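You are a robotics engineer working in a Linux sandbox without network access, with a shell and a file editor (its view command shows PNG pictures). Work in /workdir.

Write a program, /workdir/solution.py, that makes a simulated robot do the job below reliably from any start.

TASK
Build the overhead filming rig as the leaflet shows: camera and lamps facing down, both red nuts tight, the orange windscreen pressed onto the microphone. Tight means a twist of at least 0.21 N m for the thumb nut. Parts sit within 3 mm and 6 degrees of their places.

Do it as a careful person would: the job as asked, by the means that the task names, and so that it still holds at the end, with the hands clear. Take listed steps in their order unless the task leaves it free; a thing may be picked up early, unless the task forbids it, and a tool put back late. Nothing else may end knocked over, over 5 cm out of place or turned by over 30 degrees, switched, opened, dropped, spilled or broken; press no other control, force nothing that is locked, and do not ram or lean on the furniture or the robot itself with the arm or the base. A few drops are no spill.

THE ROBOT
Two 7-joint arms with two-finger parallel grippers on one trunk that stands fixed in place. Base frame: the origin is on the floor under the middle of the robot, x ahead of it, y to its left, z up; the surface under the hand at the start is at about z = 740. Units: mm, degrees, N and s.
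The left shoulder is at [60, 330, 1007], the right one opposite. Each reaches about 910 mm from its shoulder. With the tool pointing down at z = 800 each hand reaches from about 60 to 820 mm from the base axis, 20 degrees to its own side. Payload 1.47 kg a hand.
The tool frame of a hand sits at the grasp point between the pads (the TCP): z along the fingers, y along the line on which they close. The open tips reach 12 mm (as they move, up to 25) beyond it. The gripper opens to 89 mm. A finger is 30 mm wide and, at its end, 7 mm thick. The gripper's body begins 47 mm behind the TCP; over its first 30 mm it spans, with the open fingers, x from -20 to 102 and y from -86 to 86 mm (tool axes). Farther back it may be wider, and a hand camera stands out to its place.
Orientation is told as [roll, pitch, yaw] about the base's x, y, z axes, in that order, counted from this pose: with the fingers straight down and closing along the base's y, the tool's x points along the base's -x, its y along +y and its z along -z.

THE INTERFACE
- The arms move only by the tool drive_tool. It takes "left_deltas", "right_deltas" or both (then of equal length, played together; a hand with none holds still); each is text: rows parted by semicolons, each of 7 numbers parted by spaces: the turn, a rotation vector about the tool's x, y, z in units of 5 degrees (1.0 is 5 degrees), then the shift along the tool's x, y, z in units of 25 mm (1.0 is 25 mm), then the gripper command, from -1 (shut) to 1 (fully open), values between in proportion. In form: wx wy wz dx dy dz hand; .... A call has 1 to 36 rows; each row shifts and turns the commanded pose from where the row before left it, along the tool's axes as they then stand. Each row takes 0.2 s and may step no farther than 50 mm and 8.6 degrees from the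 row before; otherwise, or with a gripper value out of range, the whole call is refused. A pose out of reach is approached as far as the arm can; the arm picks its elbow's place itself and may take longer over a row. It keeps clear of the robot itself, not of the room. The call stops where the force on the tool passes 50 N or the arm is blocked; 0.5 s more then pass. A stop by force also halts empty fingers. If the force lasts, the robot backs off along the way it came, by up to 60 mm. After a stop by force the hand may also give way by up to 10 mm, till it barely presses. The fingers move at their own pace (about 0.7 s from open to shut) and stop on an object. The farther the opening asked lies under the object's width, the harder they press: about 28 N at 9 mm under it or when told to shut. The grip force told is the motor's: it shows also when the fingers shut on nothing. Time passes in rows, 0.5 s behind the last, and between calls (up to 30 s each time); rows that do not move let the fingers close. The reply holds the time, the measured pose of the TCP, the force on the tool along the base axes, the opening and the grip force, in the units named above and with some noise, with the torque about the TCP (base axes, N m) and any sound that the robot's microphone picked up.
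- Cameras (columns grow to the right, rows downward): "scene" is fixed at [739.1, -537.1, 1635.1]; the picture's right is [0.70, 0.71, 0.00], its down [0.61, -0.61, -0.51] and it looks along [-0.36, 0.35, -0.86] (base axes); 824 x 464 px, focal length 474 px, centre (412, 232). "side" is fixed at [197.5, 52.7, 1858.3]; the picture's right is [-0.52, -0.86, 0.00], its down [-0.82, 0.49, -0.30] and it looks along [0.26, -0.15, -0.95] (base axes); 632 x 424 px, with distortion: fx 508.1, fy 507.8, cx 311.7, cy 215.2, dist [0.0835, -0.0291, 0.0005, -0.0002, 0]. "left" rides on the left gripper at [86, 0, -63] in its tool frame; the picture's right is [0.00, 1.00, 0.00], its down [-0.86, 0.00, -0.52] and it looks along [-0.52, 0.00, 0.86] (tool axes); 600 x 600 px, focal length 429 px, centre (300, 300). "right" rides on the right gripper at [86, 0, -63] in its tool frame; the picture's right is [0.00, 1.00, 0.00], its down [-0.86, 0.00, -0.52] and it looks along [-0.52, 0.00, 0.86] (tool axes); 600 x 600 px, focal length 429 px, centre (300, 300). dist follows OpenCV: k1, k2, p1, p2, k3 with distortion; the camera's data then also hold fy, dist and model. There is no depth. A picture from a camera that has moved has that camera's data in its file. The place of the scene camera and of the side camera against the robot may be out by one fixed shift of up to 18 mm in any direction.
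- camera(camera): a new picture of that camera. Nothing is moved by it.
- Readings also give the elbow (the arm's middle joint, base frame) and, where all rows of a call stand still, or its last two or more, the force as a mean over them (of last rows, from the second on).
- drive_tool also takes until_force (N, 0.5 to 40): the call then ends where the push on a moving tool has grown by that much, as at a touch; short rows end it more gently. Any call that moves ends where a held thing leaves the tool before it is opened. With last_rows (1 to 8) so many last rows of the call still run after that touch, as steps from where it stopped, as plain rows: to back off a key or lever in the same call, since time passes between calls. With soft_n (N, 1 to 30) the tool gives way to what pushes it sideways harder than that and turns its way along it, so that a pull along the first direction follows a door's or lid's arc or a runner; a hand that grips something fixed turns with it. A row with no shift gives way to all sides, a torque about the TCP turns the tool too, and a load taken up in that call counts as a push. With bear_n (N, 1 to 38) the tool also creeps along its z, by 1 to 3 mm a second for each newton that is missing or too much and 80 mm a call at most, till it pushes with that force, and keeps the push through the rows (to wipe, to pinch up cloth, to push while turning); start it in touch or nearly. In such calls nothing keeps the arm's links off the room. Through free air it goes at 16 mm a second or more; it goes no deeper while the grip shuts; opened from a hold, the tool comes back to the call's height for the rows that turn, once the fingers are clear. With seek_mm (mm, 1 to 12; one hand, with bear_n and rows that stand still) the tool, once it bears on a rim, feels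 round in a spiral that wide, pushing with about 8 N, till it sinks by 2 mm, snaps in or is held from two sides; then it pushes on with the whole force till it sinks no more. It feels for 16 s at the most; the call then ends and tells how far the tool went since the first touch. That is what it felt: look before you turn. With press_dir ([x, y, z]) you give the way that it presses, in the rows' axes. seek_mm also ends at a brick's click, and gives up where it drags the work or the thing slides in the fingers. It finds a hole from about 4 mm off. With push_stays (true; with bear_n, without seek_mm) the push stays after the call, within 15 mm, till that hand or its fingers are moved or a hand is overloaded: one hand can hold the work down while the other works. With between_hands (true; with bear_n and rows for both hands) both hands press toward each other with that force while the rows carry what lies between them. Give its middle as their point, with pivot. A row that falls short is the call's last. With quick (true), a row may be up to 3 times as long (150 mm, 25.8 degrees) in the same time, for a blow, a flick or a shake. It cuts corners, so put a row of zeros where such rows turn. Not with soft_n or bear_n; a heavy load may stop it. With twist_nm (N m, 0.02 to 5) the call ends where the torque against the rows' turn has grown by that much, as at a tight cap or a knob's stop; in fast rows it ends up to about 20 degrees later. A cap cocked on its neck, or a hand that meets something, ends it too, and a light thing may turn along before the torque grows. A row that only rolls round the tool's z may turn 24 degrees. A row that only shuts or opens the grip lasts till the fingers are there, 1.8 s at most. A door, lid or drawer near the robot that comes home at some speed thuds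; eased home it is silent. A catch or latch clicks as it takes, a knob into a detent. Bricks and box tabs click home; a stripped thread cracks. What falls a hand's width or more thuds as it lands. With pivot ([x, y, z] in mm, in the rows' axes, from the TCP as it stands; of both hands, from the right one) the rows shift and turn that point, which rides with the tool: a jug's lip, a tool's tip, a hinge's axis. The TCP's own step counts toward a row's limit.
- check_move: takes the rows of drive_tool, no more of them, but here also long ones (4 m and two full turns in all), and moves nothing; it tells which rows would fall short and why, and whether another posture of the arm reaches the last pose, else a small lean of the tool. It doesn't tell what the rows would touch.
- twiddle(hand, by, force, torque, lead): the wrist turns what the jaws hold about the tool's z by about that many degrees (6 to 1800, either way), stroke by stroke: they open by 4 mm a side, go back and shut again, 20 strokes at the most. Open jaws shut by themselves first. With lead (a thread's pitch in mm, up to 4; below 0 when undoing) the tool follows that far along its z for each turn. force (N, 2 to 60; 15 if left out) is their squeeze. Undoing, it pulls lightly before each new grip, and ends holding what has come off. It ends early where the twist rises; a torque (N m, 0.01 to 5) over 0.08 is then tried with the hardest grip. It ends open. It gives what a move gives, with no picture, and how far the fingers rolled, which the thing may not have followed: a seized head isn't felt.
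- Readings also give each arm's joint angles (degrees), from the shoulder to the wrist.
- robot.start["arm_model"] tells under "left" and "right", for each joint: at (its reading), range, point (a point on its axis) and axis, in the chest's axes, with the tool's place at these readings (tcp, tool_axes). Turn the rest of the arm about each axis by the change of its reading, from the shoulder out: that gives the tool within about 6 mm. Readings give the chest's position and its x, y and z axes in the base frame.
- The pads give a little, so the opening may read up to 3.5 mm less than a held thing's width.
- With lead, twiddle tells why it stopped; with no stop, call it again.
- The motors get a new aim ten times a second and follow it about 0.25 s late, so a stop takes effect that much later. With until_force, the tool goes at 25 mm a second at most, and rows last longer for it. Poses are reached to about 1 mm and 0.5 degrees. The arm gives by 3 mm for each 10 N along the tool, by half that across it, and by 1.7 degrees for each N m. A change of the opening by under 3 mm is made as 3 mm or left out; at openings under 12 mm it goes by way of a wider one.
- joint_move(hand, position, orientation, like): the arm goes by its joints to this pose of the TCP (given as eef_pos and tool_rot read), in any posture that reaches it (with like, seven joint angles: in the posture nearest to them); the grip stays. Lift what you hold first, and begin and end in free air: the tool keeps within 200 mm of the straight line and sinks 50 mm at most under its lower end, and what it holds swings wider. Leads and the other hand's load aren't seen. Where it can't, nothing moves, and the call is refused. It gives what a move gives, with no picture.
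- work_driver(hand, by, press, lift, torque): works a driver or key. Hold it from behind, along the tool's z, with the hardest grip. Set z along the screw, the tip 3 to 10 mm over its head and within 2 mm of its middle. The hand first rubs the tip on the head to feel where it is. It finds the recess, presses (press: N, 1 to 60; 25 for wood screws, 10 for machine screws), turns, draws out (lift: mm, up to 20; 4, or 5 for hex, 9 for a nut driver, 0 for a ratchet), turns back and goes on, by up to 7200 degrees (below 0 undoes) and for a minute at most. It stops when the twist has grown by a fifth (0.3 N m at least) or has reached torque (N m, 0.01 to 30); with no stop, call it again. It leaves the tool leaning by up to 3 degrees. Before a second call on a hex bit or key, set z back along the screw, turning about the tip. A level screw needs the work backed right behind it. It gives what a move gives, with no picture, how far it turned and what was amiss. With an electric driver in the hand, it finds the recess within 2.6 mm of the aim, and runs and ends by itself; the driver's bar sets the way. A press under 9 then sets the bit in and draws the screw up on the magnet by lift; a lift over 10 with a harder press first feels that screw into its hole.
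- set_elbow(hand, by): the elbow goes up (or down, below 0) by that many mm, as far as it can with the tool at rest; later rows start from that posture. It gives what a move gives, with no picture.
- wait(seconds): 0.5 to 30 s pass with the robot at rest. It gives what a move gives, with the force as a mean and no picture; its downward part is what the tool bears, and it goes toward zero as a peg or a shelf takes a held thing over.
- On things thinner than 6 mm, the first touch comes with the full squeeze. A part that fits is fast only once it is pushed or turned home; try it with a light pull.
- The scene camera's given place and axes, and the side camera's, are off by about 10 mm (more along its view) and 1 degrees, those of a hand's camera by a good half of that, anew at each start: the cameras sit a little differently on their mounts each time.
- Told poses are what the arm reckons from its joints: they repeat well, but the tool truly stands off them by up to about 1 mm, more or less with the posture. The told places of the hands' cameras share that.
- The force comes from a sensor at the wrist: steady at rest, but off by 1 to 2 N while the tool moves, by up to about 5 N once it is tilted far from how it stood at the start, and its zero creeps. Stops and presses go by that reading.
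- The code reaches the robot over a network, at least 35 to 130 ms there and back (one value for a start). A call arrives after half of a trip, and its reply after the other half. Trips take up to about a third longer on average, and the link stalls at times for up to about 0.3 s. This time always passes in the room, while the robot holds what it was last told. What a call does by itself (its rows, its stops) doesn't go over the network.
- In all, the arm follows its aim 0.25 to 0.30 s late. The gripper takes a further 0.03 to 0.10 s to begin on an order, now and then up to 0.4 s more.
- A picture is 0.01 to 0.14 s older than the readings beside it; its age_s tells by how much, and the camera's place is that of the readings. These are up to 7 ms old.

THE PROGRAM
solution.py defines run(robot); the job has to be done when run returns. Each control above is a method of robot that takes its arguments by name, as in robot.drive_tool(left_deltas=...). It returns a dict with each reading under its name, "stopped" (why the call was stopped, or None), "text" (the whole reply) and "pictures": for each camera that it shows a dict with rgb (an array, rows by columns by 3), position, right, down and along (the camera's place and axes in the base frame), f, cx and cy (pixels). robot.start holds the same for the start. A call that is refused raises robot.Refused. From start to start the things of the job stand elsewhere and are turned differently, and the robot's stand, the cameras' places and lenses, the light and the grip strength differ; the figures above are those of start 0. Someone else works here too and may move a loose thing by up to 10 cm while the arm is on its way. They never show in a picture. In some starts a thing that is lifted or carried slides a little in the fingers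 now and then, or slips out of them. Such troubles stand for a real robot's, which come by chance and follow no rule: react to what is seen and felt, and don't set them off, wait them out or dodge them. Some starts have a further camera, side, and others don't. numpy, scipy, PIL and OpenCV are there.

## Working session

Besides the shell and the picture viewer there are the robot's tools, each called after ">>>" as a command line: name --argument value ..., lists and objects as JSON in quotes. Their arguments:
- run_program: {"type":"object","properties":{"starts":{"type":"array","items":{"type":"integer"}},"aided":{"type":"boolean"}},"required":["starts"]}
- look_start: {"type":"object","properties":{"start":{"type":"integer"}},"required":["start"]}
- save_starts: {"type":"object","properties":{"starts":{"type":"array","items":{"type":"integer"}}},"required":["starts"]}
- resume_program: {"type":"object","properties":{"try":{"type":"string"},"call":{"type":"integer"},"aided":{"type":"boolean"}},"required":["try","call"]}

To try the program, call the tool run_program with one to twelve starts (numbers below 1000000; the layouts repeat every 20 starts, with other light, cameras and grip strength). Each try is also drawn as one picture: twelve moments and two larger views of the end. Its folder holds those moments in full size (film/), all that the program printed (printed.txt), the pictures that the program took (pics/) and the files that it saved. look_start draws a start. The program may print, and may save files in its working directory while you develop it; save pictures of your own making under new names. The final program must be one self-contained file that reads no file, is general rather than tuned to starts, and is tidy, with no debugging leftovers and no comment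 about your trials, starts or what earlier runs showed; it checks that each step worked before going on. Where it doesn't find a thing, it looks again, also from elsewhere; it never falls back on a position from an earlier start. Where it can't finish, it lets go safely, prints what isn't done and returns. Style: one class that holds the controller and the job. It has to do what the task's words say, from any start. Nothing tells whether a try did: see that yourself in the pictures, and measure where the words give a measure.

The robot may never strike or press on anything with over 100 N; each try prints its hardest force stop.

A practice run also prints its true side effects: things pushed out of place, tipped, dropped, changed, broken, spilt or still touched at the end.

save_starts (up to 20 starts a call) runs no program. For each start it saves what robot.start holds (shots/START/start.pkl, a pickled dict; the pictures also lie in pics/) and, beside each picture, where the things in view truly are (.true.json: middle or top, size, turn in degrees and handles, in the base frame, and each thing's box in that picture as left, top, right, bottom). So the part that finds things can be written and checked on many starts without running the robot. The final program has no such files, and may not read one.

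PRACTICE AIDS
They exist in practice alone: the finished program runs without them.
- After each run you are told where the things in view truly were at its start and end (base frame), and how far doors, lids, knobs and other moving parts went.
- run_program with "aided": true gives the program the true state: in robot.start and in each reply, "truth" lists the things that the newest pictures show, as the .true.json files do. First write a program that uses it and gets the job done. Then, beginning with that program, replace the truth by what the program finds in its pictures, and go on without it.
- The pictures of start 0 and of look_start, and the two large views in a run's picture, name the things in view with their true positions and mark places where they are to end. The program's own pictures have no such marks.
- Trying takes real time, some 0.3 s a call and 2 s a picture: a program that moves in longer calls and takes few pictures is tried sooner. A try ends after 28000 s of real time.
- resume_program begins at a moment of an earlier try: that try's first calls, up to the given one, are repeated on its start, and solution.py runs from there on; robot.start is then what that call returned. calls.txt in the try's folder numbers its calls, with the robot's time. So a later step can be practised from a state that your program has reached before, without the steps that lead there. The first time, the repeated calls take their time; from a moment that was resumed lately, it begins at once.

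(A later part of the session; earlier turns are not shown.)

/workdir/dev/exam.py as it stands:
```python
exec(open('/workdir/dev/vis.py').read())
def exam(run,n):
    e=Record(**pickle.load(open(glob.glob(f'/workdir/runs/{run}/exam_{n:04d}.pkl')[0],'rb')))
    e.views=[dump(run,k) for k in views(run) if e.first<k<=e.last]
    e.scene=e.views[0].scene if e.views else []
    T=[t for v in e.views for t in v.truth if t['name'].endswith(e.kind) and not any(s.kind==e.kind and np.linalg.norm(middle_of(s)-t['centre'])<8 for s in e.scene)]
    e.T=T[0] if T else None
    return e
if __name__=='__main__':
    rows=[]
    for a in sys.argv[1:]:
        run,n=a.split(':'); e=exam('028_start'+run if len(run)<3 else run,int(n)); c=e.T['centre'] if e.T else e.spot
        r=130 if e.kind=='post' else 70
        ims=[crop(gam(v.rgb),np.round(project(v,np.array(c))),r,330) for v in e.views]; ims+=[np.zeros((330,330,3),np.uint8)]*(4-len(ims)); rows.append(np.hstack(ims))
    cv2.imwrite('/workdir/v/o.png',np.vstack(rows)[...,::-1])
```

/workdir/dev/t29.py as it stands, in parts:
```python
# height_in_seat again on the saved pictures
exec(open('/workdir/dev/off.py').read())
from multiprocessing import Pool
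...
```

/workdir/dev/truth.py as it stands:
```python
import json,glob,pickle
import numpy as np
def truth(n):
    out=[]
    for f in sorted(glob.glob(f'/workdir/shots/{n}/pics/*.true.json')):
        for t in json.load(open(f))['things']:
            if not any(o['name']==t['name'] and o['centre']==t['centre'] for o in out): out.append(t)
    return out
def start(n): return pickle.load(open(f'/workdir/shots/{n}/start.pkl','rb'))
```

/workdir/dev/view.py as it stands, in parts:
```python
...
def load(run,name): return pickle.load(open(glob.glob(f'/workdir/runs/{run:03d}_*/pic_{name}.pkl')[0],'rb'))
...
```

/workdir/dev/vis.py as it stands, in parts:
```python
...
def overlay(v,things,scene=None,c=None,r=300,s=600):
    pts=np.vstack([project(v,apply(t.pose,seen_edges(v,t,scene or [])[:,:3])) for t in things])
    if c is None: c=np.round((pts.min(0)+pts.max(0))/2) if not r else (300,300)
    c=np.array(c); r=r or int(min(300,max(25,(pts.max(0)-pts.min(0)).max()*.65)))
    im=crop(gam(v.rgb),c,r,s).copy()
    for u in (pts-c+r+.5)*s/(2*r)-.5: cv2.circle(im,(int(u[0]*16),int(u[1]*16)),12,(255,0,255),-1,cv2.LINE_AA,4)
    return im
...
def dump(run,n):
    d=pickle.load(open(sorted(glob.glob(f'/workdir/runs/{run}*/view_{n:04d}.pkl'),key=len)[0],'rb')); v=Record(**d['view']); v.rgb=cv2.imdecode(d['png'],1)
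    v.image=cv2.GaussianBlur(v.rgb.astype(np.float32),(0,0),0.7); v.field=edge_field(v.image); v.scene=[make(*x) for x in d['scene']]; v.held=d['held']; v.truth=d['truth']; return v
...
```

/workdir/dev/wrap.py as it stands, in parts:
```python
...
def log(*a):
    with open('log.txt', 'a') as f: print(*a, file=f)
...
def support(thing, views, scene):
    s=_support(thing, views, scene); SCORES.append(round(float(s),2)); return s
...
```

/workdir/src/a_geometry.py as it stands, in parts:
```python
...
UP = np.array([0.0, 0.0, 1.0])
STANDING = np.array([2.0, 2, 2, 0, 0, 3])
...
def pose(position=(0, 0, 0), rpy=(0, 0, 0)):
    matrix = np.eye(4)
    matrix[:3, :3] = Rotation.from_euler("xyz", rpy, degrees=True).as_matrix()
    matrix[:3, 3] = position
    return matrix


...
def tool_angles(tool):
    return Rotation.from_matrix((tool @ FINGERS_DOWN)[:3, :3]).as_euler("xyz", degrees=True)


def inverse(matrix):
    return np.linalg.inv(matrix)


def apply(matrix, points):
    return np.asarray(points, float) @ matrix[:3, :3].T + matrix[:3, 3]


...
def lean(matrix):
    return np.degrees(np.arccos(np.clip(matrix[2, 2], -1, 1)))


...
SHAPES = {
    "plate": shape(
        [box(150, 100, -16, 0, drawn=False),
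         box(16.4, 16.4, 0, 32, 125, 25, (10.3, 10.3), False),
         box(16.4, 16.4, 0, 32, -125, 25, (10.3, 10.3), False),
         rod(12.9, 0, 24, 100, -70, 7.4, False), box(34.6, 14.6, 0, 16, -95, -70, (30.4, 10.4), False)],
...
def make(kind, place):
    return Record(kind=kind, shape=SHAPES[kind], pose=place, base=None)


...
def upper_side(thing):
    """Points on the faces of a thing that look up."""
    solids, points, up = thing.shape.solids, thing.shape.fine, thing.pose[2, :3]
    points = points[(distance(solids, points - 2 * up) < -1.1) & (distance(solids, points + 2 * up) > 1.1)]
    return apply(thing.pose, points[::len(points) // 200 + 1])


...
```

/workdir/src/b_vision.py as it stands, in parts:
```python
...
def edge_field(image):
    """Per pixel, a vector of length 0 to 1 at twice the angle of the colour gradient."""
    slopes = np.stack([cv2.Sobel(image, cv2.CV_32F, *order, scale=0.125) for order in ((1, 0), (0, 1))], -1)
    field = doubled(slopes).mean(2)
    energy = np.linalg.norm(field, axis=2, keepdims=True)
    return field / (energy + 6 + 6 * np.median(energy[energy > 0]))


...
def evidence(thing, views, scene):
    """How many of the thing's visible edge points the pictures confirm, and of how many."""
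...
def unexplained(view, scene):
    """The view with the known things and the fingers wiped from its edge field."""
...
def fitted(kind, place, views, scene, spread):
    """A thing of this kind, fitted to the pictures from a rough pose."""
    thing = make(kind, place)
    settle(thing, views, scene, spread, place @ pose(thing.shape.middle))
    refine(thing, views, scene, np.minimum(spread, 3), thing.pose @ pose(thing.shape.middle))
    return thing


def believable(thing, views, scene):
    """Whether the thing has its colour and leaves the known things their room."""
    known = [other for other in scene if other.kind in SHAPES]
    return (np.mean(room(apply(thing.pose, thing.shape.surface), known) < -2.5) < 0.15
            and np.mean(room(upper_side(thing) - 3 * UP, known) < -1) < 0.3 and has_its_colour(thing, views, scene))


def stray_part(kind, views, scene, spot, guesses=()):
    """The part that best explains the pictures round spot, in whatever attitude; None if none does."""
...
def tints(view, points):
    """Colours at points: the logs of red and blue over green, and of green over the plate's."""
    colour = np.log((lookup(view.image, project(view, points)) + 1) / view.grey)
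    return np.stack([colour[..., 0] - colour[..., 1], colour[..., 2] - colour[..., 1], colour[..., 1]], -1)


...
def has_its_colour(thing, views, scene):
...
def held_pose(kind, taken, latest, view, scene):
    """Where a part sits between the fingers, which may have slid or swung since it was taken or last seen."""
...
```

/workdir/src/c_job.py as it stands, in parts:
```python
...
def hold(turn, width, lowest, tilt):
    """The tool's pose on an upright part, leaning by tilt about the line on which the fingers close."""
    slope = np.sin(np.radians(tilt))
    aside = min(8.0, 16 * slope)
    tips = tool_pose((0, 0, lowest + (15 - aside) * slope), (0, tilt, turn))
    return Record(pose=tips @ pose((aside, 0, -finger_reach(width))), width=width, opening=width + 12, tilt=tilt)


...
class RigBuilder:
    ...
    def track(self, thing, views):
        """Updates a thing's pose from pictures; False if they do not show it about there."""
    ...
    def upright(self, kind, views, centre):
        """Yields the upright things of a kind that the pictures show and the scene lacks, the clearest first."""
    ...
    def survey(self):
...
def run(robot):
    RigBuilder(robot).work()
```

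View /workdir/v/m316.png

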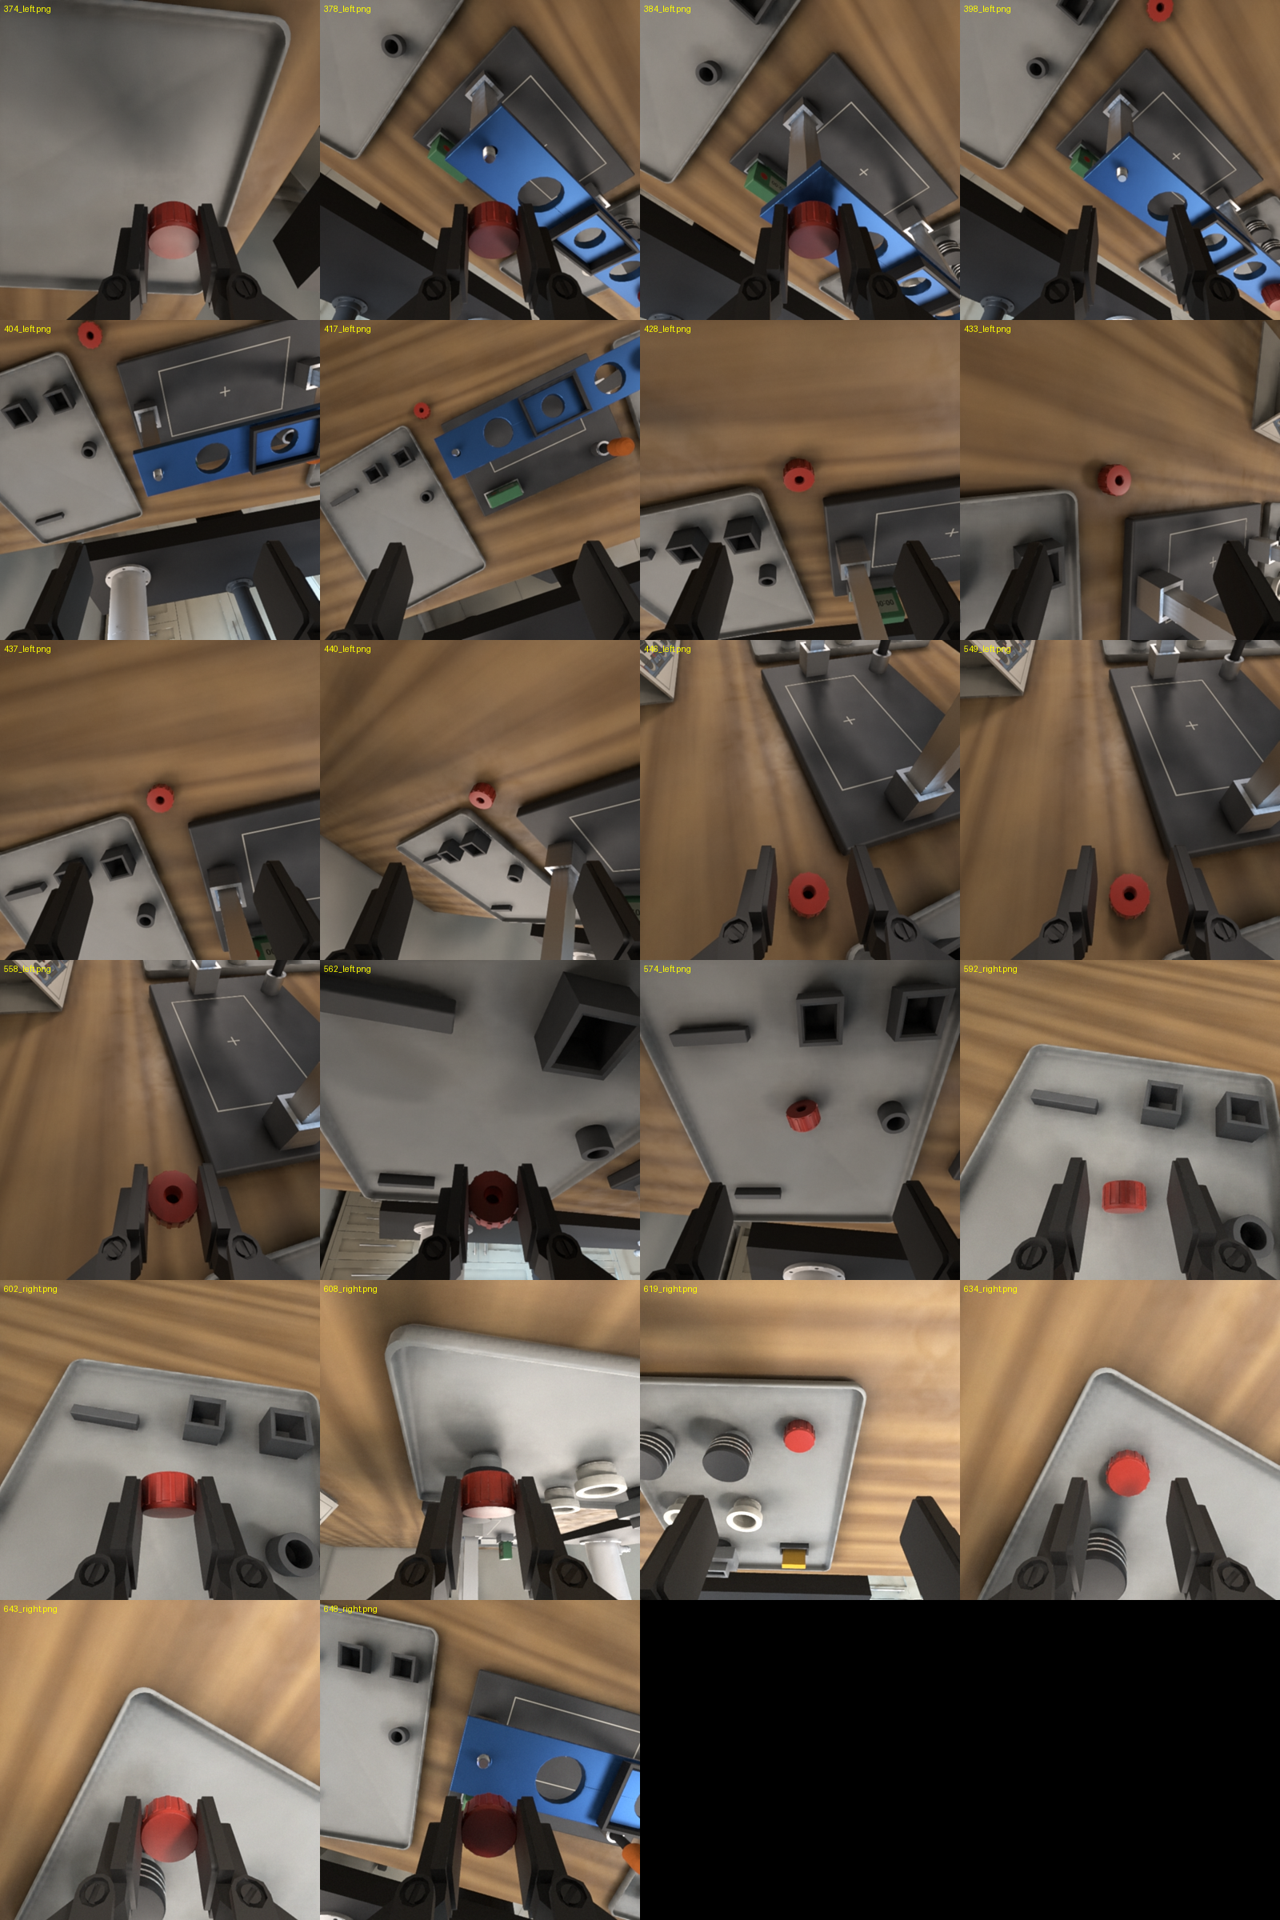

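View /workdir/v/m318.png

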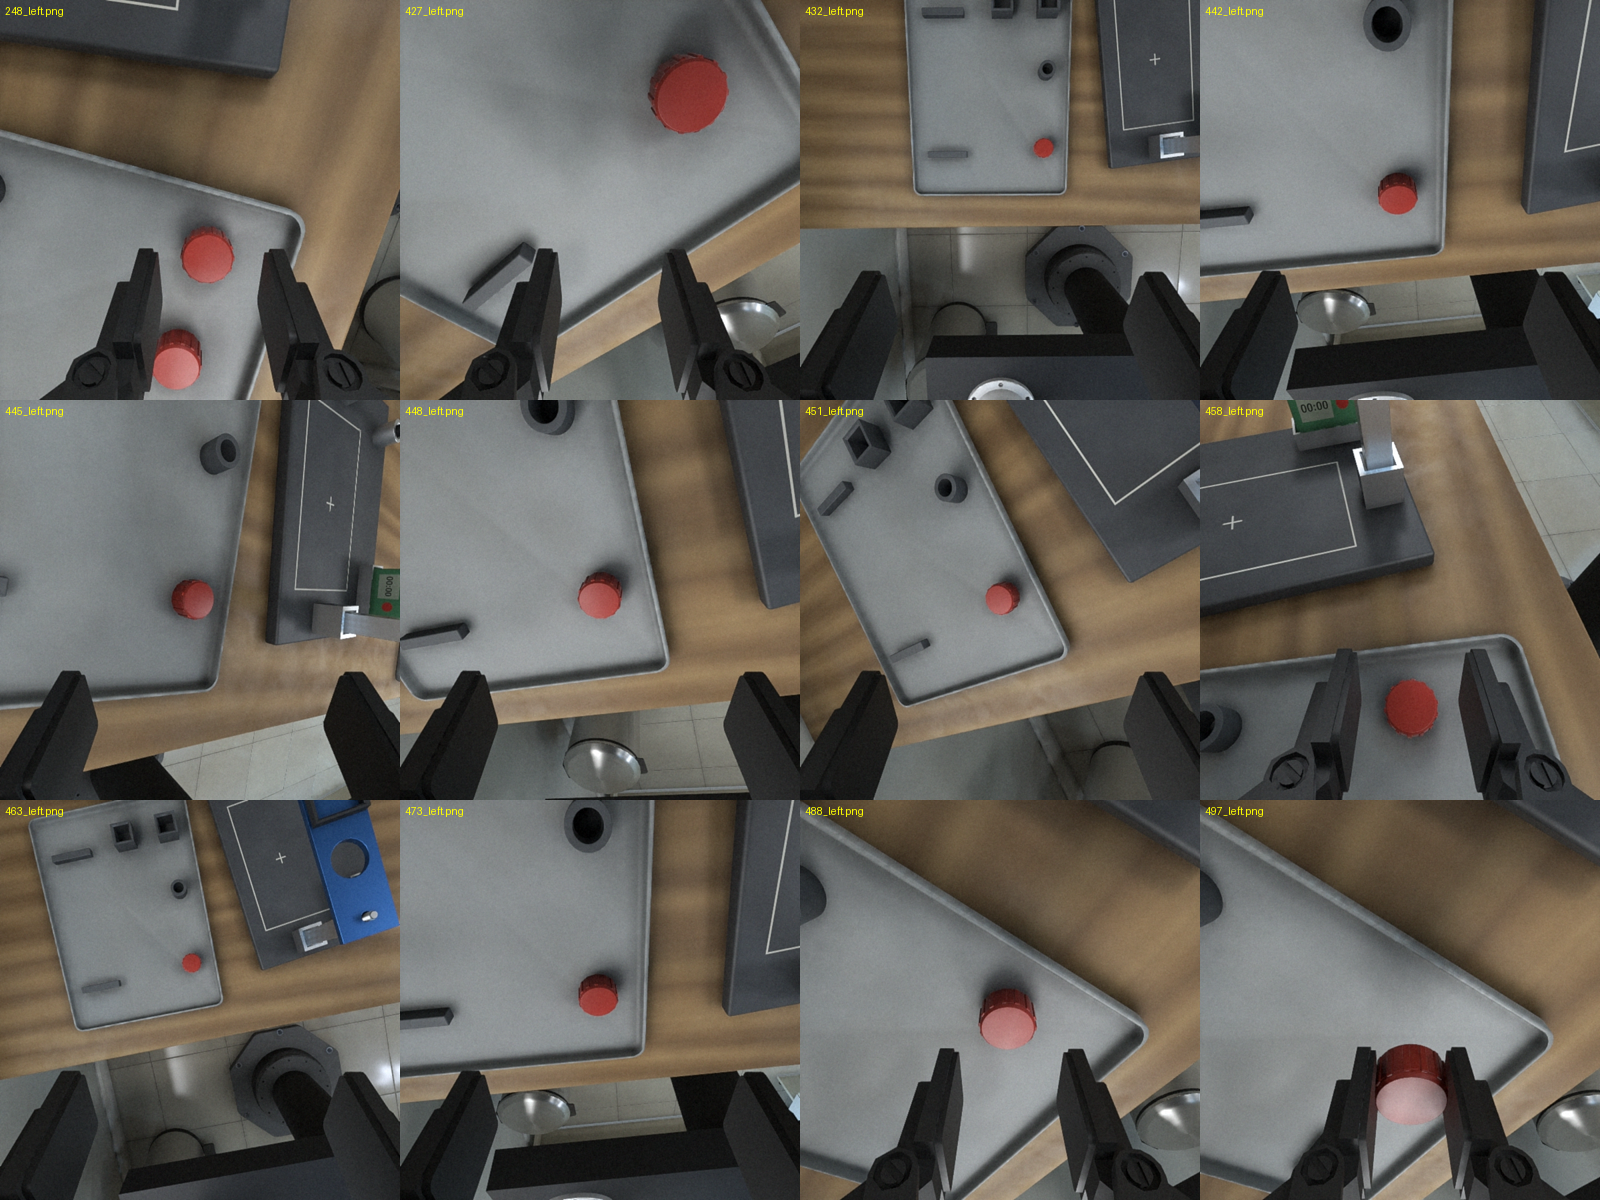

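View /workdir/v/m310.png

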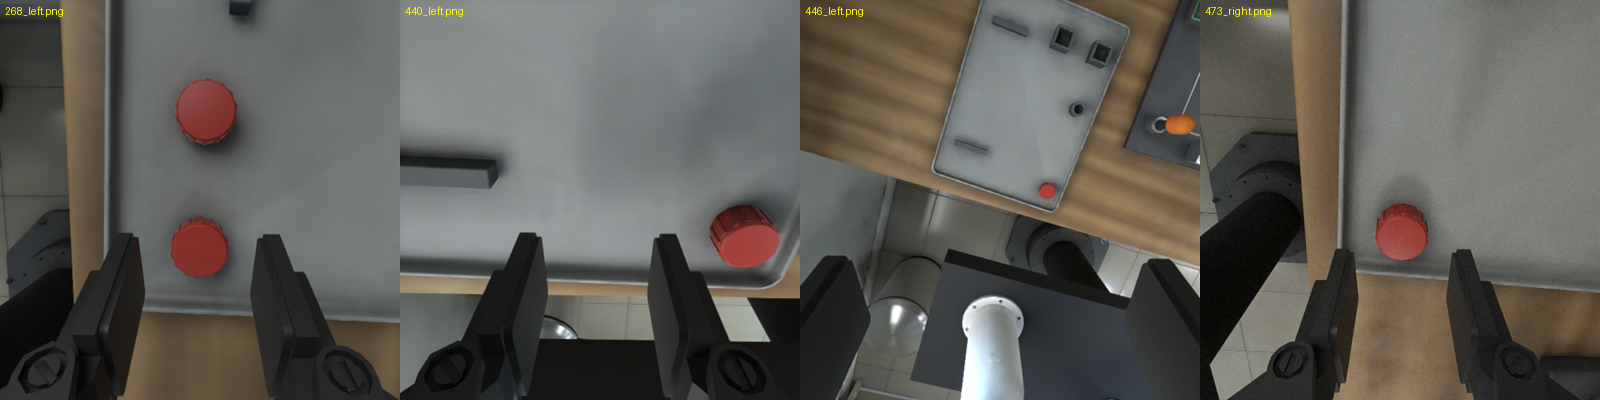

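```bash
cd /workdir; cat dev/vis.py; cat dev/off.py; cat dev/t23.py; cat runs/040_start309/pics/379_left.json; ls runs/041_start309/state*; cat /tmp/p1.py
```

```text
import sys,pickle,glob,time
sys.path.insert(0,'/workdir/dev')
from view import crop,gam,grid
from truth import truth
for _f in ('a_geometry','b_vision'): exec(open(f'/workdir/src/{_f}.py').read())
np.set_printoptions(precision=2,suppress=True,linewidth=170)
NAMES={'plate':'filming plate','frame tray':'frame tray','camera tray':'camera tray','microphone':'microphone','recorder':'sound recorder','windscreen':'microphone windscreen','post':'square post','bridge':'camera bridge','nut':'thumb nut','diffuser':'lamp diffuser','lamp':'puck lamp','camera':'video camera','battery':'camera battery'}
NOM=pose((86,0,-63),(-31.13,0,90))
def mkview(p,l,hand,mount=np.eye(4)):
    told=np.eye(4); told[:3,:3]=Rotation.from_matrix(np.array([p['right'],p['down'],p['along']]).T).as_matrix(); told[:3,3]=p['position']
    tool=told@inverse(NOM); tool[:3,3]=l[hand+'_eef_pos']; raw=told; told=tool@NOM
    img=cv2.GaussianBlur(p['rgb'].astype(np.float32),(0,0),0.7)
    return Record(rgb=p['rgb'],image=img,field=edge_field(img),told=told,camera=told@mount,focal=p['f'],centre=np.array([p['cx'],p['cy']])-.5,tool=tool,raw=raw,width=l[hand+'_gripper_width'],hand=hand)
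def ld(s,n,mount=np.eye(4)):
    p,l,t=pickle.load(open(f'/workdir/runs/010_start{s}/pic_{n}.pkl','rb')); return mkview(p,l,'left' if n[0]=='l' else 'right',mount)
def mkthing(kind,P): return Record(kind=kind,shape=SHAPES[kind],pose=P)
def overlay(v,things,scene=None,c=None,r=300,s=600):
    pts=np.vstack([project(v,apply(t.pose,seen_edges(v,t,scene or [])[:,:3])) for t in things])
    if c is None: c=np.round((pts.min(0)+pts.max(0))/2) if not r else (300,300)
    c=np.array(c); r=r or int(min(300,max(25,(pts.max(0)-pts.min(0)).max()*.65)))
    im=crop(gam(v.rgb),c,r,s).copy()
    for u in (pts-c+r+.5)*s/(2*r)-.5: cv2.circle(im,(int(u[0]*16),int(u[1]*16)),12,(255,0,255),-1,cv2.LINE_AA,4)
    return im
import functools
@functools.lru_cache(None)
def truth(s):
    out=[]
    for f in glob.glob(f'/workdir/runs/010_start{s}/pic_*.pkl'):
        for t in pickle.load(open(f,'rb'))[2]:
            if not any(o['name']==t['name'] and np.linalg.norm(np.subtract(o['centre'],t['centre']))<5 for o in out): out.append(t)
    return out
def dump(run,n):
    d=pickle.load(open(sorted(glob.glob(f'/workdir/runs/{run}*/view_{n:04d}.pkl'),key=len)[0],'rb')); v=Record(**d['view']); v.rgb=cv2.imdecode(d['png'],1)
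    v.image=cv2.GaussianBlur(v.rgb.astype(np.float32),(0,0),0.7); v.field=edge_field(v.image); v.scene=[make(*x) for x in d['scene']]; v.held=d['held']; v.truth=d['truth']; return v
def views(run): return sorted(int(f[-8:-4]) for f in glob.glob(f'/workdir/runs/{run}*/view_*.pkl'))
# offline harness: loads all of src and gives a builder without a robot
import sys,pickle,glob,time,json
sys.path.insert(0,'/workdir/dev')
exec(open('/workdir/dev/vis.py').read()); exec(open('/workdir/src/c_job.py').read())
from truth import truth as shot_truth
def builder(s=0):
    return RigBuilder(Record(start=pickle.load(open(f'/workdir/shots/{s}/start.pkl','rb')),Refused=RuntimeError))
# all exams of a run, again
__name__='x'; exec(open('/workdir/dev/exam.py').read())
__name__='__main__'
from multiprocessing import Pool
cv2.setNumThreads(1)
def one(a):
    run,n=a; e=exam(run,n)
    if len(e.views)<2: return None
    t=time.time(); th=stray_part(e.kind,e.views,e.scene,e.spot,e.guesses); t=time.time()-t
    near=e.T is not None and np.linalg.norm((e.T['centre']-e.spot)[:2])<(100 if e.kind=='post' else 45)
    tag=f"{run[9:]}:{n}{e.kind[:3]}"
    if not th: return tag+' MISS'+('!' if e.found is not False else '') if near else None
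    s=support(th,e.views,e.scene)
    if e.T is None: return tag+f' FALSE {s:.2f}'
    d=np.linalg.norm(middle_of(th)-e.T['centre']); dl=lean(th.pose)-e.T['tilt']
    if e.kind=='battery': dl=min(dl,180-lean(th.pose)-e.T['tilt'],key=abs)
    return tag+f' {s:.2f}'+(f' BAD d{d:.0f} l{dl:.0f}' if d>4 or abs(dl)>8 else '')+('+' if e.found is False else '')
jobs=[(f.split('/')[-2],int(f[-8:-4])) for f in sorted(glob.glob(f'/workdir/runs/{sys.argv[1]}*/exam_*.pkl'))]
if len(sys.argv)>2: jobs=[j for j in jobs if f'{j[0][9:]}:{j[1]}' in sys.argv[2:]]
print(len(jobs))
with Pool(2) as p: print(' | '.join(x for x in p.map(one,jobs,1) if x))
{"position": [447.6, 244.1, 929.3], "right": [-0.1308, -0.9878, 0.0853], "down": [-0.7224, 0.1539, 0.6741], "along": [-0.679, 0.0265, -0.7336], "f": 429.4, "cx": 300.0, "cy": 300.0, "age_s": 0.045}runs/041_start309/state_0072.pkl
runs/041_start309/state_0100.pkl
runs/041_start309/state_0163.pkl
runs/041_start309/state_0189.pkl
runs/041_start309/state_0216.pkl
runs/041_start309/state_0244.pkl
runs/041_start309/state_0344.pkl
runs/041_start309/state_0445.pkl
import re
def sub(f,a,b,n=1):
    s=open(f).read(); assert s.count(a)>=1,(f,a); assert n!=1 or s.count(a)==1,(f,a,s.count(a)); open(f,'w').write(s.replace(a,b))
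```

>>> save_starts --starts '[309,316,318]'

```text
shots/309: start.pkl, pics/000_scene.true.json, pics/000_right.true.json, pics/000_left.true.json, pics/000_side.true.json
shots/316: start.pkl, pics/000_scene.true.json, pics/000_right.true.json, pics/000_left.true.json, pics/000_side.true.json
shots/318: start.pkl, pics/000_scene.true.json, pics/000_right.true.json, pics/000_left.true.json, pics/000_side.true.json
```

```bash
cd /workdir; cat > dev/replay.py <<'EOF'
# replays the pictures of a final-build run
exec(open('/workdir/dev/off.py').read())
from PIL import Image
class Replay(RigBuilder):
    def __init__(s,run):
        s.dir=f'/workdir/runs/{run}'; n=int(run.split('start')[1])
        super().__init__(Record(start=pickle.load(open(f'/workdir/shots/{n}/start.pkl','rb')),Refused=RuntimeError))
        s.told={h:a.mount for h,a in s.arms.items()}
        s.queue=[x for x in sorted(int(f.split('/')[-1].split('_')[0]) for f in glob.glob(s.dir+'/pics/*.png')) if x]
    def pic(s,n,width=88.8):
        f=glob.glob(f'{s.dir}/pics/{n:03d}_*.png')[0]; hand=f[:-4].split('_')[-1]; p=json.load(open(f[:-3]+'json')); arm=s.arms[hand]
        cam=pose(p['position']); cam[:3,:3]=Rotation.from_matrix(np.transpose([p['right'],p['down'],p['along']])).as_matrix()
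        tool=cam@inverse(s.told[hand]); rgb=np.array(Image.open(f).convert('RGB')); image=cv2.GaussianBlur(rgb.astype(np.float32),(0,0),.7)
        return Record(rgb=rgb,image=image,field=edge_field(image),tool=tool,camera=tool@arm.mount,focal=p['f'],centre=np.array([p['cx'],p['cy']])-.5,width=width,grey=arm.grey,n=n)
    def look_at(s,*a): return s.pic(s.queue.pop(0))
    def rise(s,*a,**k): pass
    def jump(s,*a): pass
    def park(s): pass
def brief(P): return f"{P[:3,3]} lean {lean(P):.0f}"
EOF
cat > dev/t31.py <<'EOF'
exec(open('/workdir/dev/replay.py').read())
for s in (309,316,318):
    r=Replay(f'040_start{s}'); r.survey()
    print(s,r.queue[0],[brief(t.pose) for t in r.scene if t.kind=='nut'])
    pickle.dump((r.arms,r.scene),open(f'/tmp/rep{s}.pkl','wb'))
EOF
OMP_NUM_THREADS=1 python3 dev/t31.py
```

```text
309 65 ['[298.77 316.02 743.17] lean 0', '[297.37 248.62 745.24] lean 0']
316 65 ['[336.77 351.09 741.5 ] lean 0', '[347.92 284.62 744.68] lean 0']
318 68 ['[501.62 325.46 743.92] lean 0', '[500.89 257.55 743.99] lean 0']
```

```bash
cd /workdir; cat > dev/t32.py <<'EOF'
exec(open('/workdir/dev/replay.py').read())
r=Replay('040_start309'); r.arms,r.scene=pickle.load(open('/tmp/rep309.pkl','rb')); r.plate=r.scene[0]
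base=[t for t in r.scene if t.kind!='nut']; rng=np.random.default_rng(0); dup=0
for k in range(25):
    r.scene=list(base); V=[r.pic(n) for n in (26,29,33)]
    for v in V: v.camera=v.camera@pose(rng.normal(0,.05,3),rng.normal(0,.005,3))
    out=[]
    for th in r.upright('nut',V,base[1].pose[:3,3]): r.scene.append(th); out.append(th.pose[:3,3])
    if len(out)>2: dup+=1; print(k,out)
print('dups',dup)
# the close looks
st=pickle.load(open('/workdir/runs/041_start309/state_0344.pkl','rb')); scene=[t for t in st['scene'] if t.kind!='nut' or t.base]
for t in scene:
    if t.kind in SHAPES: t.shape=SHAPES[t.kind]
for ns in ((379,382,386,389),(395,398,402,405),(443,446,450,453)):
    V=[r.pic(n) for n in ns]; spot=np.array([298,247,744.])
    for g in ([pose(spot)],[]):
        p=stray_part('nut',V,scene,spot,g); print(ns,len(g),p and (brief(p.pose),round(support(p,V,scene),2)), round(support(fitted('nut',pose(spot),V,scene,STANDING),V,scene),2))
EOF
OMP_NUM_THREADS=1 python3 dev/t32.py
```

```text
0 [array([298.68, 316.04, 743.12]), array([299.91, 316.19, 745.18]), array([297.5 , 248.71, 745.5 ])]
7 [array([298.62, 316.07, 743.01]), array([299.89, 316.26, 745.22]), array([297.36, 248.71, 745.3 ])]
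dups 2
(379, 382, 386, 389) 1 ('[296.61 247.56 760.88] lean 178', np.float64(0.62)) 0.78
(379, 382, 386, 389) 0 ('[296.61 247.56 760.88] lean 178', np.float64(0.62)) 0.78
(395, 398, 402, 405) 1 None 0.78
(395, 398, 402, 405) 0 None 0.78
(443, 446, 450, 453) 1 ('[296.72 247.48 760.92] lean 178', np.float64(0.61)) 0.75
(443, 446, 450, 453) 0 ('[296.72 247.48 760.92] lean 178', np.float64(0.61)) 0.75
```

```bash
cd /workdir; cat > dev/t33.py <<'EOF'
exec(open('/workdir/dev/replay.py').read())
r=Replay('040_start309'); r.arms,r.scene=pickle.load(open('/tmp/rep309.pkl','rb')); r.plate=r.scene[0]
st=pickle.load(open('/workdir/runs/041_start309/state_0344.pkl','rb')); scene=[t for t in st['scene'] if t.kind!='nut' or t.base]
for t in scene:
    if t.kind in SHAPES: t.shape=SHAPES[t.kind]
for ns in ((379,382,386,389),(395,398,402,405),(443,446,450,453)):
    V=[r.pic(n) for n in ns]; spot=np.array([298,247,744.])
    up=fitted('nut',pose(spot),V,scene,STANDING); dn=fitted('nut',pose(spot+17*UP,(180,0,0)),V,scene,STANDING)
    for t in (up,dn):
        pts=upper_side(t); W=[unexplained(v,scene) for v in V]
        print(ns,brief(t.pose),believable(t,V,scene),has_its_colour(t,V,scene),len(pts),evidence(t,W,scene),[np.median(tints(v,pts),0) for v in V])
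EOF
OMP_NUM_THREADS=1 python3 dev/t33.py; cat dev/exam.py; ls runs/*/exam_*.pkl | wc -l; ls runs/*/exam_*.pkl | cut -d/ -f2 | cut -c1-3 | sort | uniq -c
```

```text
(379, 382, 386, 389) [296.81 247.47 744.53] lean 0 False False 100 (np.float64(254.54425796384652), np.float64(337.6333333333333)) [array([ 1.  , -0.16,  0.11], dtype=float32), array([ 0.69, -0.03,  0.4 ], dtype=float32), array([ 0.36, -0.05,  0.83], dtype=float32), array([ 0.36, -0.06,  0.87], dtype=float32)]
(379, 382, 386, 389) [296.76 247.46 760.89] lean 180 True True 133 (np.float64(248.36478661974581), np.float64(414.0)) [array([ 0.99, -0.16,  0.1 ], dtype=float32), array([ 0.7 , -0.04,  0.38], dtype=float32), array([ 0.36, -0.06,  0.82], dtype=float32), array([ 0.36, -0.06,  0.85], dtype=float32)]
(395, 398, 402, 405) [296.75 247.49 744.25] lean 0 False False 100 (np.float64(237.84951258817154), np.float64(327.58333333333326)) [array([ 1.03, -0.17, -0.04], dtype=float32), array([ 0.63, -0.04,  0.5 ], dtype=float32), array([ 0.35, -0.05,  0.92], dtype=float32), array([ 0.36, -0.06,  0.85], dtype=float32)]
(395, 398, 402, 405) [296.77 247.53 760.66] lean 180 True True 133 (np.float64(227.6347183695384), np.float64(404.66666666666663)) [array([ 1.02, -0.17, -0.05], dtype=float32), array([ 0.63, -0.04,  0.48], dtype=float32), array([ 0.35, -0.06,  0.91], dtype=float32), array([ 0.37, -0.06,  0.83], dtype=float32)]
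(443, 446, 450, 453) [296.91 247.31 744.65] lean 0 False False 100 (np.float64(243.93322521916085), np.float64(336.3833333333333)) [array([ 1.02, -0.17, -0.04], dtype=float32), array([ 0.7 , -0.03,  0.24], dtype=float32), array([ 0.35, -0.05,  0.84], dtype=float32), array([ 0.36, -0.06,  0.87], dtype=float32)]
(443, 446, 450, 453) [296.91 247.32 760.94] lean 180 True True 133 (np.float64(245.8286265006942), np.float64(413.91666666666663)) [array([ 1.01, -0.17, -0.05], dtype=float32), array([ 0.72, -0.04,  0.21], dtype=float32), array([ 0.36, -0.06,  0.82], dtype=float32), array([ 0.37, -0.06,  0.86], dtype=float32)]
exec(open('/workdir/dev/vis.py').read())
def exam(run,n):
    e=Record(**pickle.load(open(glob.glob(f'/workdir/runs/{run}/exam_{n:04d}.pkl')[0],'rb')))
    e.views=[dump(run,k) for k in views(run) if e.first<k<=e.last]
    e.scene=e.views[0].scene if e.views else []
    T=[t for v in e.views for t in v.truth if t['name'].endswith(e.kind) and not any(s.kind==e.kind and np.linalg.norm(middle_of(s)-t['centre'])<8 for s in e.scene)]
    e.T=T[0] if T else None
    return e
if __name__=='__main__':
    rows=[]
    for a in sys.argv[1:]:
        run,n=a.split(':'); e=exam('028_start'+run if len(run)<3 else run,int(n)); c=e.T['centre'] if e.T else e.spot
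        r=130 if e.kind=='post' else 70
        ims=[crop(gam(v.rgb),np.round(project(v,np.array(c))),r,330) for v in e.views]; ims+=[np.zeros((330,330,3),np.uint8)]*(4-len(ims)); rows.append(np.hstack(ims))
    cv2.imwrite('/workdir/v/o.png',np.vstack(rows)[...,::-1])
432
      3 027
    254 028
      4 029
    167 033
      1 039
      3 041
```

```bash
cd /workdir; cat > dev/t34.py <<'EOF'
exec(open('/workdir/dev/replay.py').read())
ims=[]
for s,ns,pics in ((316,(428,433,437,440),(446,480,515,549)),(318,(442,445,448,451),(458,488))):
    r=Replay(f'040_start{s}'); r.arms,r.scene=pickle.load(open(f'/tmp/rep{s}.pkl','rb')); r.plate=r.scene[0]
    r.scene=[t for t in r.scene if t.kind in ('plate','frame tray')]
    V=[r.pic(n) for n in ns]
    A=sum(np.eye(3)-np.outer(v.camera[:3,2],v.camera[:3,2]) for v in V); b=sum((np.eye(3)-np.outer(v.camera[:3,2],v.camera[:3,2]))@v.camera[:3,3] for v in V)
    spot=np.linalg.solve(A,b)-15*UP
    p=stray_part('nut',V,r.scene,spot,[]); print(s,spot,brief(p.pose),support(p,V,r.scene))
    for n in pics:
        v=r.pic(n,40); t=make('nut',p.pose); ok=r.track(t,[v]); t2=fitted('nut',p.pose,[v],r.scene,STANDING)
        print(n,ok,round(support(t,[v],r.scene),2),round(support(t2,[v],r.scene),2),has_its_colour(t,[v],r.scene),evidence(t,[v],r.scene)); ims.append(overlay(v,[t],r=0,s=400))
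cv2.imwrite('/workdir/v/o.png',np.vstack([np.hstack(ims[:3]),np.hstack(ims[3:])])[...,::-1])
EOF
OMP_NUM_THREADS=1 python3 dev/t34.py; python3 - <<'EOF'
import glob,re,collections
seqs=[]
for f in sorted(glob.glob('/workdir/runs/0[2-4]*/log.txt')):
    cur=None
    for l in open(f):
        if l.startswith('PLAN nut') or l.startswith('PLAN') : 
            if cur and len(cur)>2: seqs.append(cur)
            cur=[f.split('/')[-2], l.split('tilt')[-1].strip("', )\n").split(')')[0]] if l.startswith('PLAN nut') else None
        elif cur is not None:
            if l.startswith('SHORT nut'): cur.append(float(l.split()[-1]))
            elif 'seek_mm' in l: cur.append('seek')
            elif l.startswith('SETBACK'): cur.append(l.strip()[8:40])
    if cur and len(cur)>2: seqs.append(cur)
import numpy as np
single=[s[2] for s in seqs if len(s)==3 and isinstance(s[2],float)]
print(len(seqs),len(single),np.percentile(single,[0,1,5,25,50,75,95,99,100]))
for s in seqs:
    if len(s)>3 and int(s[0][:3])>=24: print(s)
EOF
```

```text
316 [639.25 245.88 742.17] [638.72 246.08 757.01] lean 179 0.5715441413455483
446 True 0.4 0.36 True (np.float64(55.6239028047017), np.float64(128.13333333333333))
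480 True 0.39 0.34 True (np.float64(53.25743572618609), np.float64(125.38333333333334))
515 True 0.39 0.36 True (np.float64(53.102862762567796), np.float64(125.95952380952382))
549 True 0.39 0.34 True (np.float64(52.45246532912073), np.float64(125.78333333333335))
318 [523.61 257.61 745.  ] [523.71 258.67 743.98] lean 0 0.7507407521903754
458 True 0.46 0.46 True (np.float64(36.39683120710551), np.float64(68.88333333333335))
488 True 0.59 0.64 False (np.float64(43.496433610519325), np.float64(63.666666666666664))
175 130 [-2.    -1.5   -1.155 -0.575 -0.2    0.2    1.055  1.642  1.9  ]
['026_start43', '37 1.5s', 1.7, 'the nut is no longer on its stud']
['026_start43', '30 1.2s', 'the nut is no longer where it wa', 'a nut is not to be found']
['026_start58', '23 1.7s', 1.5, 'the nut does not go all the way ']
['026_start58', '30 1.0s', -0.3, 'the nut is no longer on its stud']
['026_start59', '30 1.9s', 2.1, 2.0, 'the nut did not stay in its seat', 'a nut is not to be found', 'a nut is not to be found']
['027_start43', '30', 2.2, 3.1, 'seek', 1.2]
['033_start114', '0', -8.4, -8.2, 'the nut does not get tight']
['033_start114', '0', -7.6, -7.4, 'the fingers missed the nut on it']
['039_start210', '23', 2.4, 2.7, 'seek', 0.1]
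```

View /workdir/v/o.png

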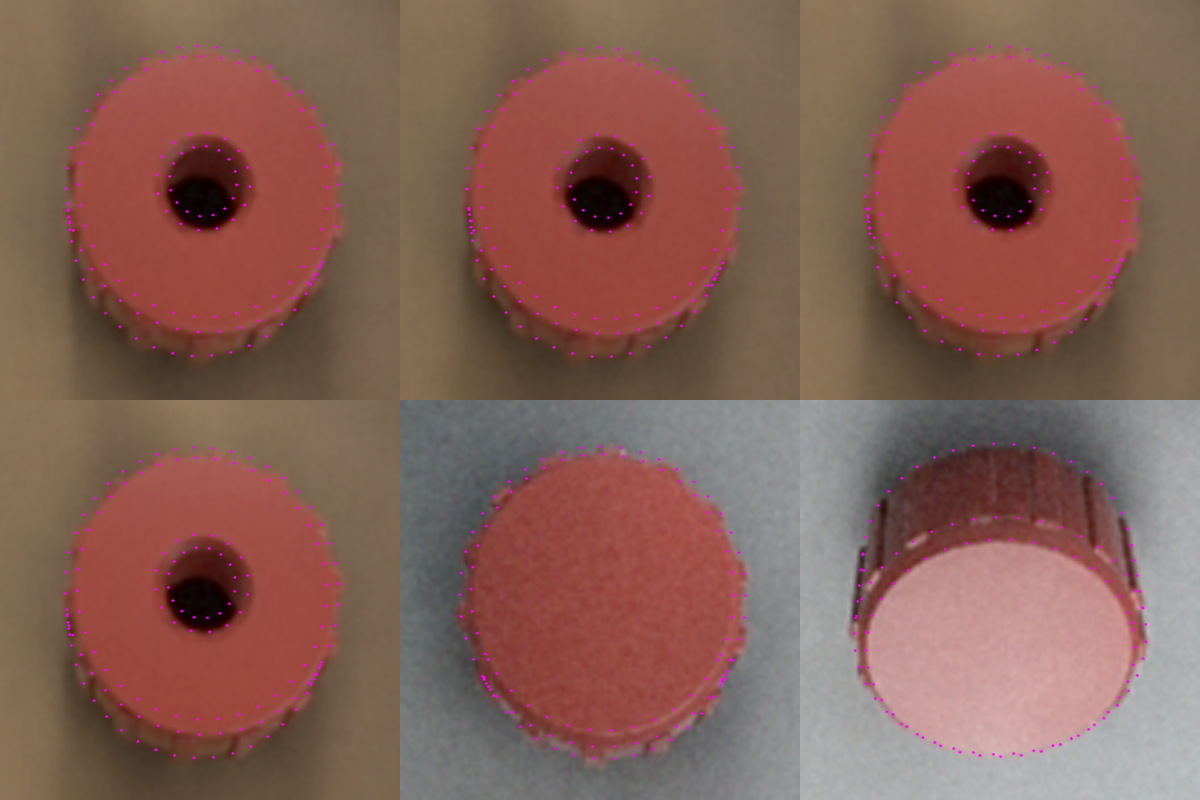

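```bash
cd /workdir; cat > dev/t35.py <<'EOF'
exec(open('/workdir/dev/replay.py').read())
s=316; r=Replay(f'040_start{s}'); r.arms,r.scene=pickle.load(open(f'/tmp/rep{s}.pkl','rb')); r.plate=r.scene[0]
st=pickle.load(open(sorted(glob.glob('/workdir/runs/041_start316/state_*.pkl'))[-1],'rb'))
for t in st['scene']:
    if t.kind in SHAPES: t.shape=SHAPES[t.kind]
r.scene=[t for t in st['scene'] if t.kind!='nut']; br=[t for t in r.scene if t.kind=='bridge'][0]; r.plate=r.scene[0]
ims=[]
for n,w in ((365,40),(374,28),(378,28),(384,28),(398,40)):
    v=r.pic(n,w); print(n,v.tool[:3,3],tool_angles(v.tool))
    if n>=378: print('  track',r.track(br,[v]),[apply(br.pose,(x,0,8)) for x in (-125,125)], [t.pose[:3,3] for t in r.scene if t.kind=='post'])
    if w==28:
        P=v.tool@inverse(hold(0,28,2,0).pose); H=held_pose('nut',P,P,v,r.scene); print('  nominal',P[:3,3],'held',H[:3,3],lean(H),support(make('nut',H),[v],r.scene))
        ims.append(overlay(v,[make('nut',H)]+([br] if n>=378 else []),r.scene+[make('nut',H)],c=(322,390),r=130,s=520))
cv2.imwrite('/workdir/v/o.png',np.hstack(ims)[...,::-1])
EOF
OMP_NUM_THREADS=1 python3 dev/t35.py; grep -n camera runs/040_start316/calls.txt | sed -n '40,50p'; sed -n '318,352p' runs/040_start316/calls.txt
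```

```text
365 [337.78 352.58 816.93] [ -0.16  -0.05 103.59]
374 [335.62 351.99 809.95] [ -0.09   0.39 103.6 ]
  nominal [335.7  351.82 783.18] held [335.62 352.18 783.02] 0.33951330708695504 0.6341193131384856
378 [511.74 174.17 989.02] [   0.08    0.22 -131.21]
  track True [array([545.44, -57.24, 923.99]), array([528.16, 192.16, 924.2 ])] [array([528.3 , 192.59, 755.67]), array([545.73, -57.19, 756.28])]
  nominal [511.84 174.22 962.25] held [511.49 173.7  961.85] 0.1981957769938707 0.6089251347585108
384 [529.75 191.77 960.61] [   0.06    0.22 -131.19]
  track True [array([545.51, -57.62, 923.85]), array([527.89, 191.76, 923.62])] [array([528.3 , 192.59, 755.67]), array([545.73, -57.19, 756.28])]
  nominal [529.84 191.83 933.84] held [529.63 191.57 933.48] 0.3547650870044138 0.6203678085497403
398 [ 532.19  190.97 1004.37] [   0.16    0.12 -132.04]
  track True [array([545.16, -57.29, 923.54]), array([526.56, 192.01, 924.02])] [array([528.3 , 192.59, 755.67]), array([545.73, -57.19, 756.28])]
228:228 345.6 s camera
316:316 486.4 s camera
322:322 498.9 s camera
331:331 509.0 s camera
335:335 516.2 s camera
341:341 524.7 s camera
354:354 567.8 s camera
359:359 574.0 s camera
362:362 577.6 s camera
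365:365 581.3 s camera
368:368 583.8 s camera
318 493.5 s joint_move
319 495.6 s drive_tool
320 497.8 s joint_move
321 498.8 s wait
322 498.9 s camera
323 499.9 s drive_tool
324 501.6 s drive_tool
325 502.8 s drive_tool
326 504.0 s drive_tool
327 505.3 s drive_tool
328 506.5 s drive_tool
329 507.9 s drive_tool
330 508.9 s wait
331 509.0 s camera
332 514.1 s joint_move
333 515.1 s joint_move
334 516.1 s wait
335 516.2 s camera
336 519.9 s drive_tool
337 521.1 s drive_tool
338 522.3 s drive_tool
339 523.6 s drive_tool
340 524.6 s wait
341 524.7 s camera
342 543.1 s drive_tool
343 550.1 s drive_tool
344 551.5 s drive_tool
345 554.9 s drive_tool
346 555.6 s drive_tool
347 556.8 s drive_tool
348 558.4 s wait
349 559.4 s drive_tool
350 561.8 s drive_tool
351 564.2 s drive_tool
352 566.7 s joint_move
```

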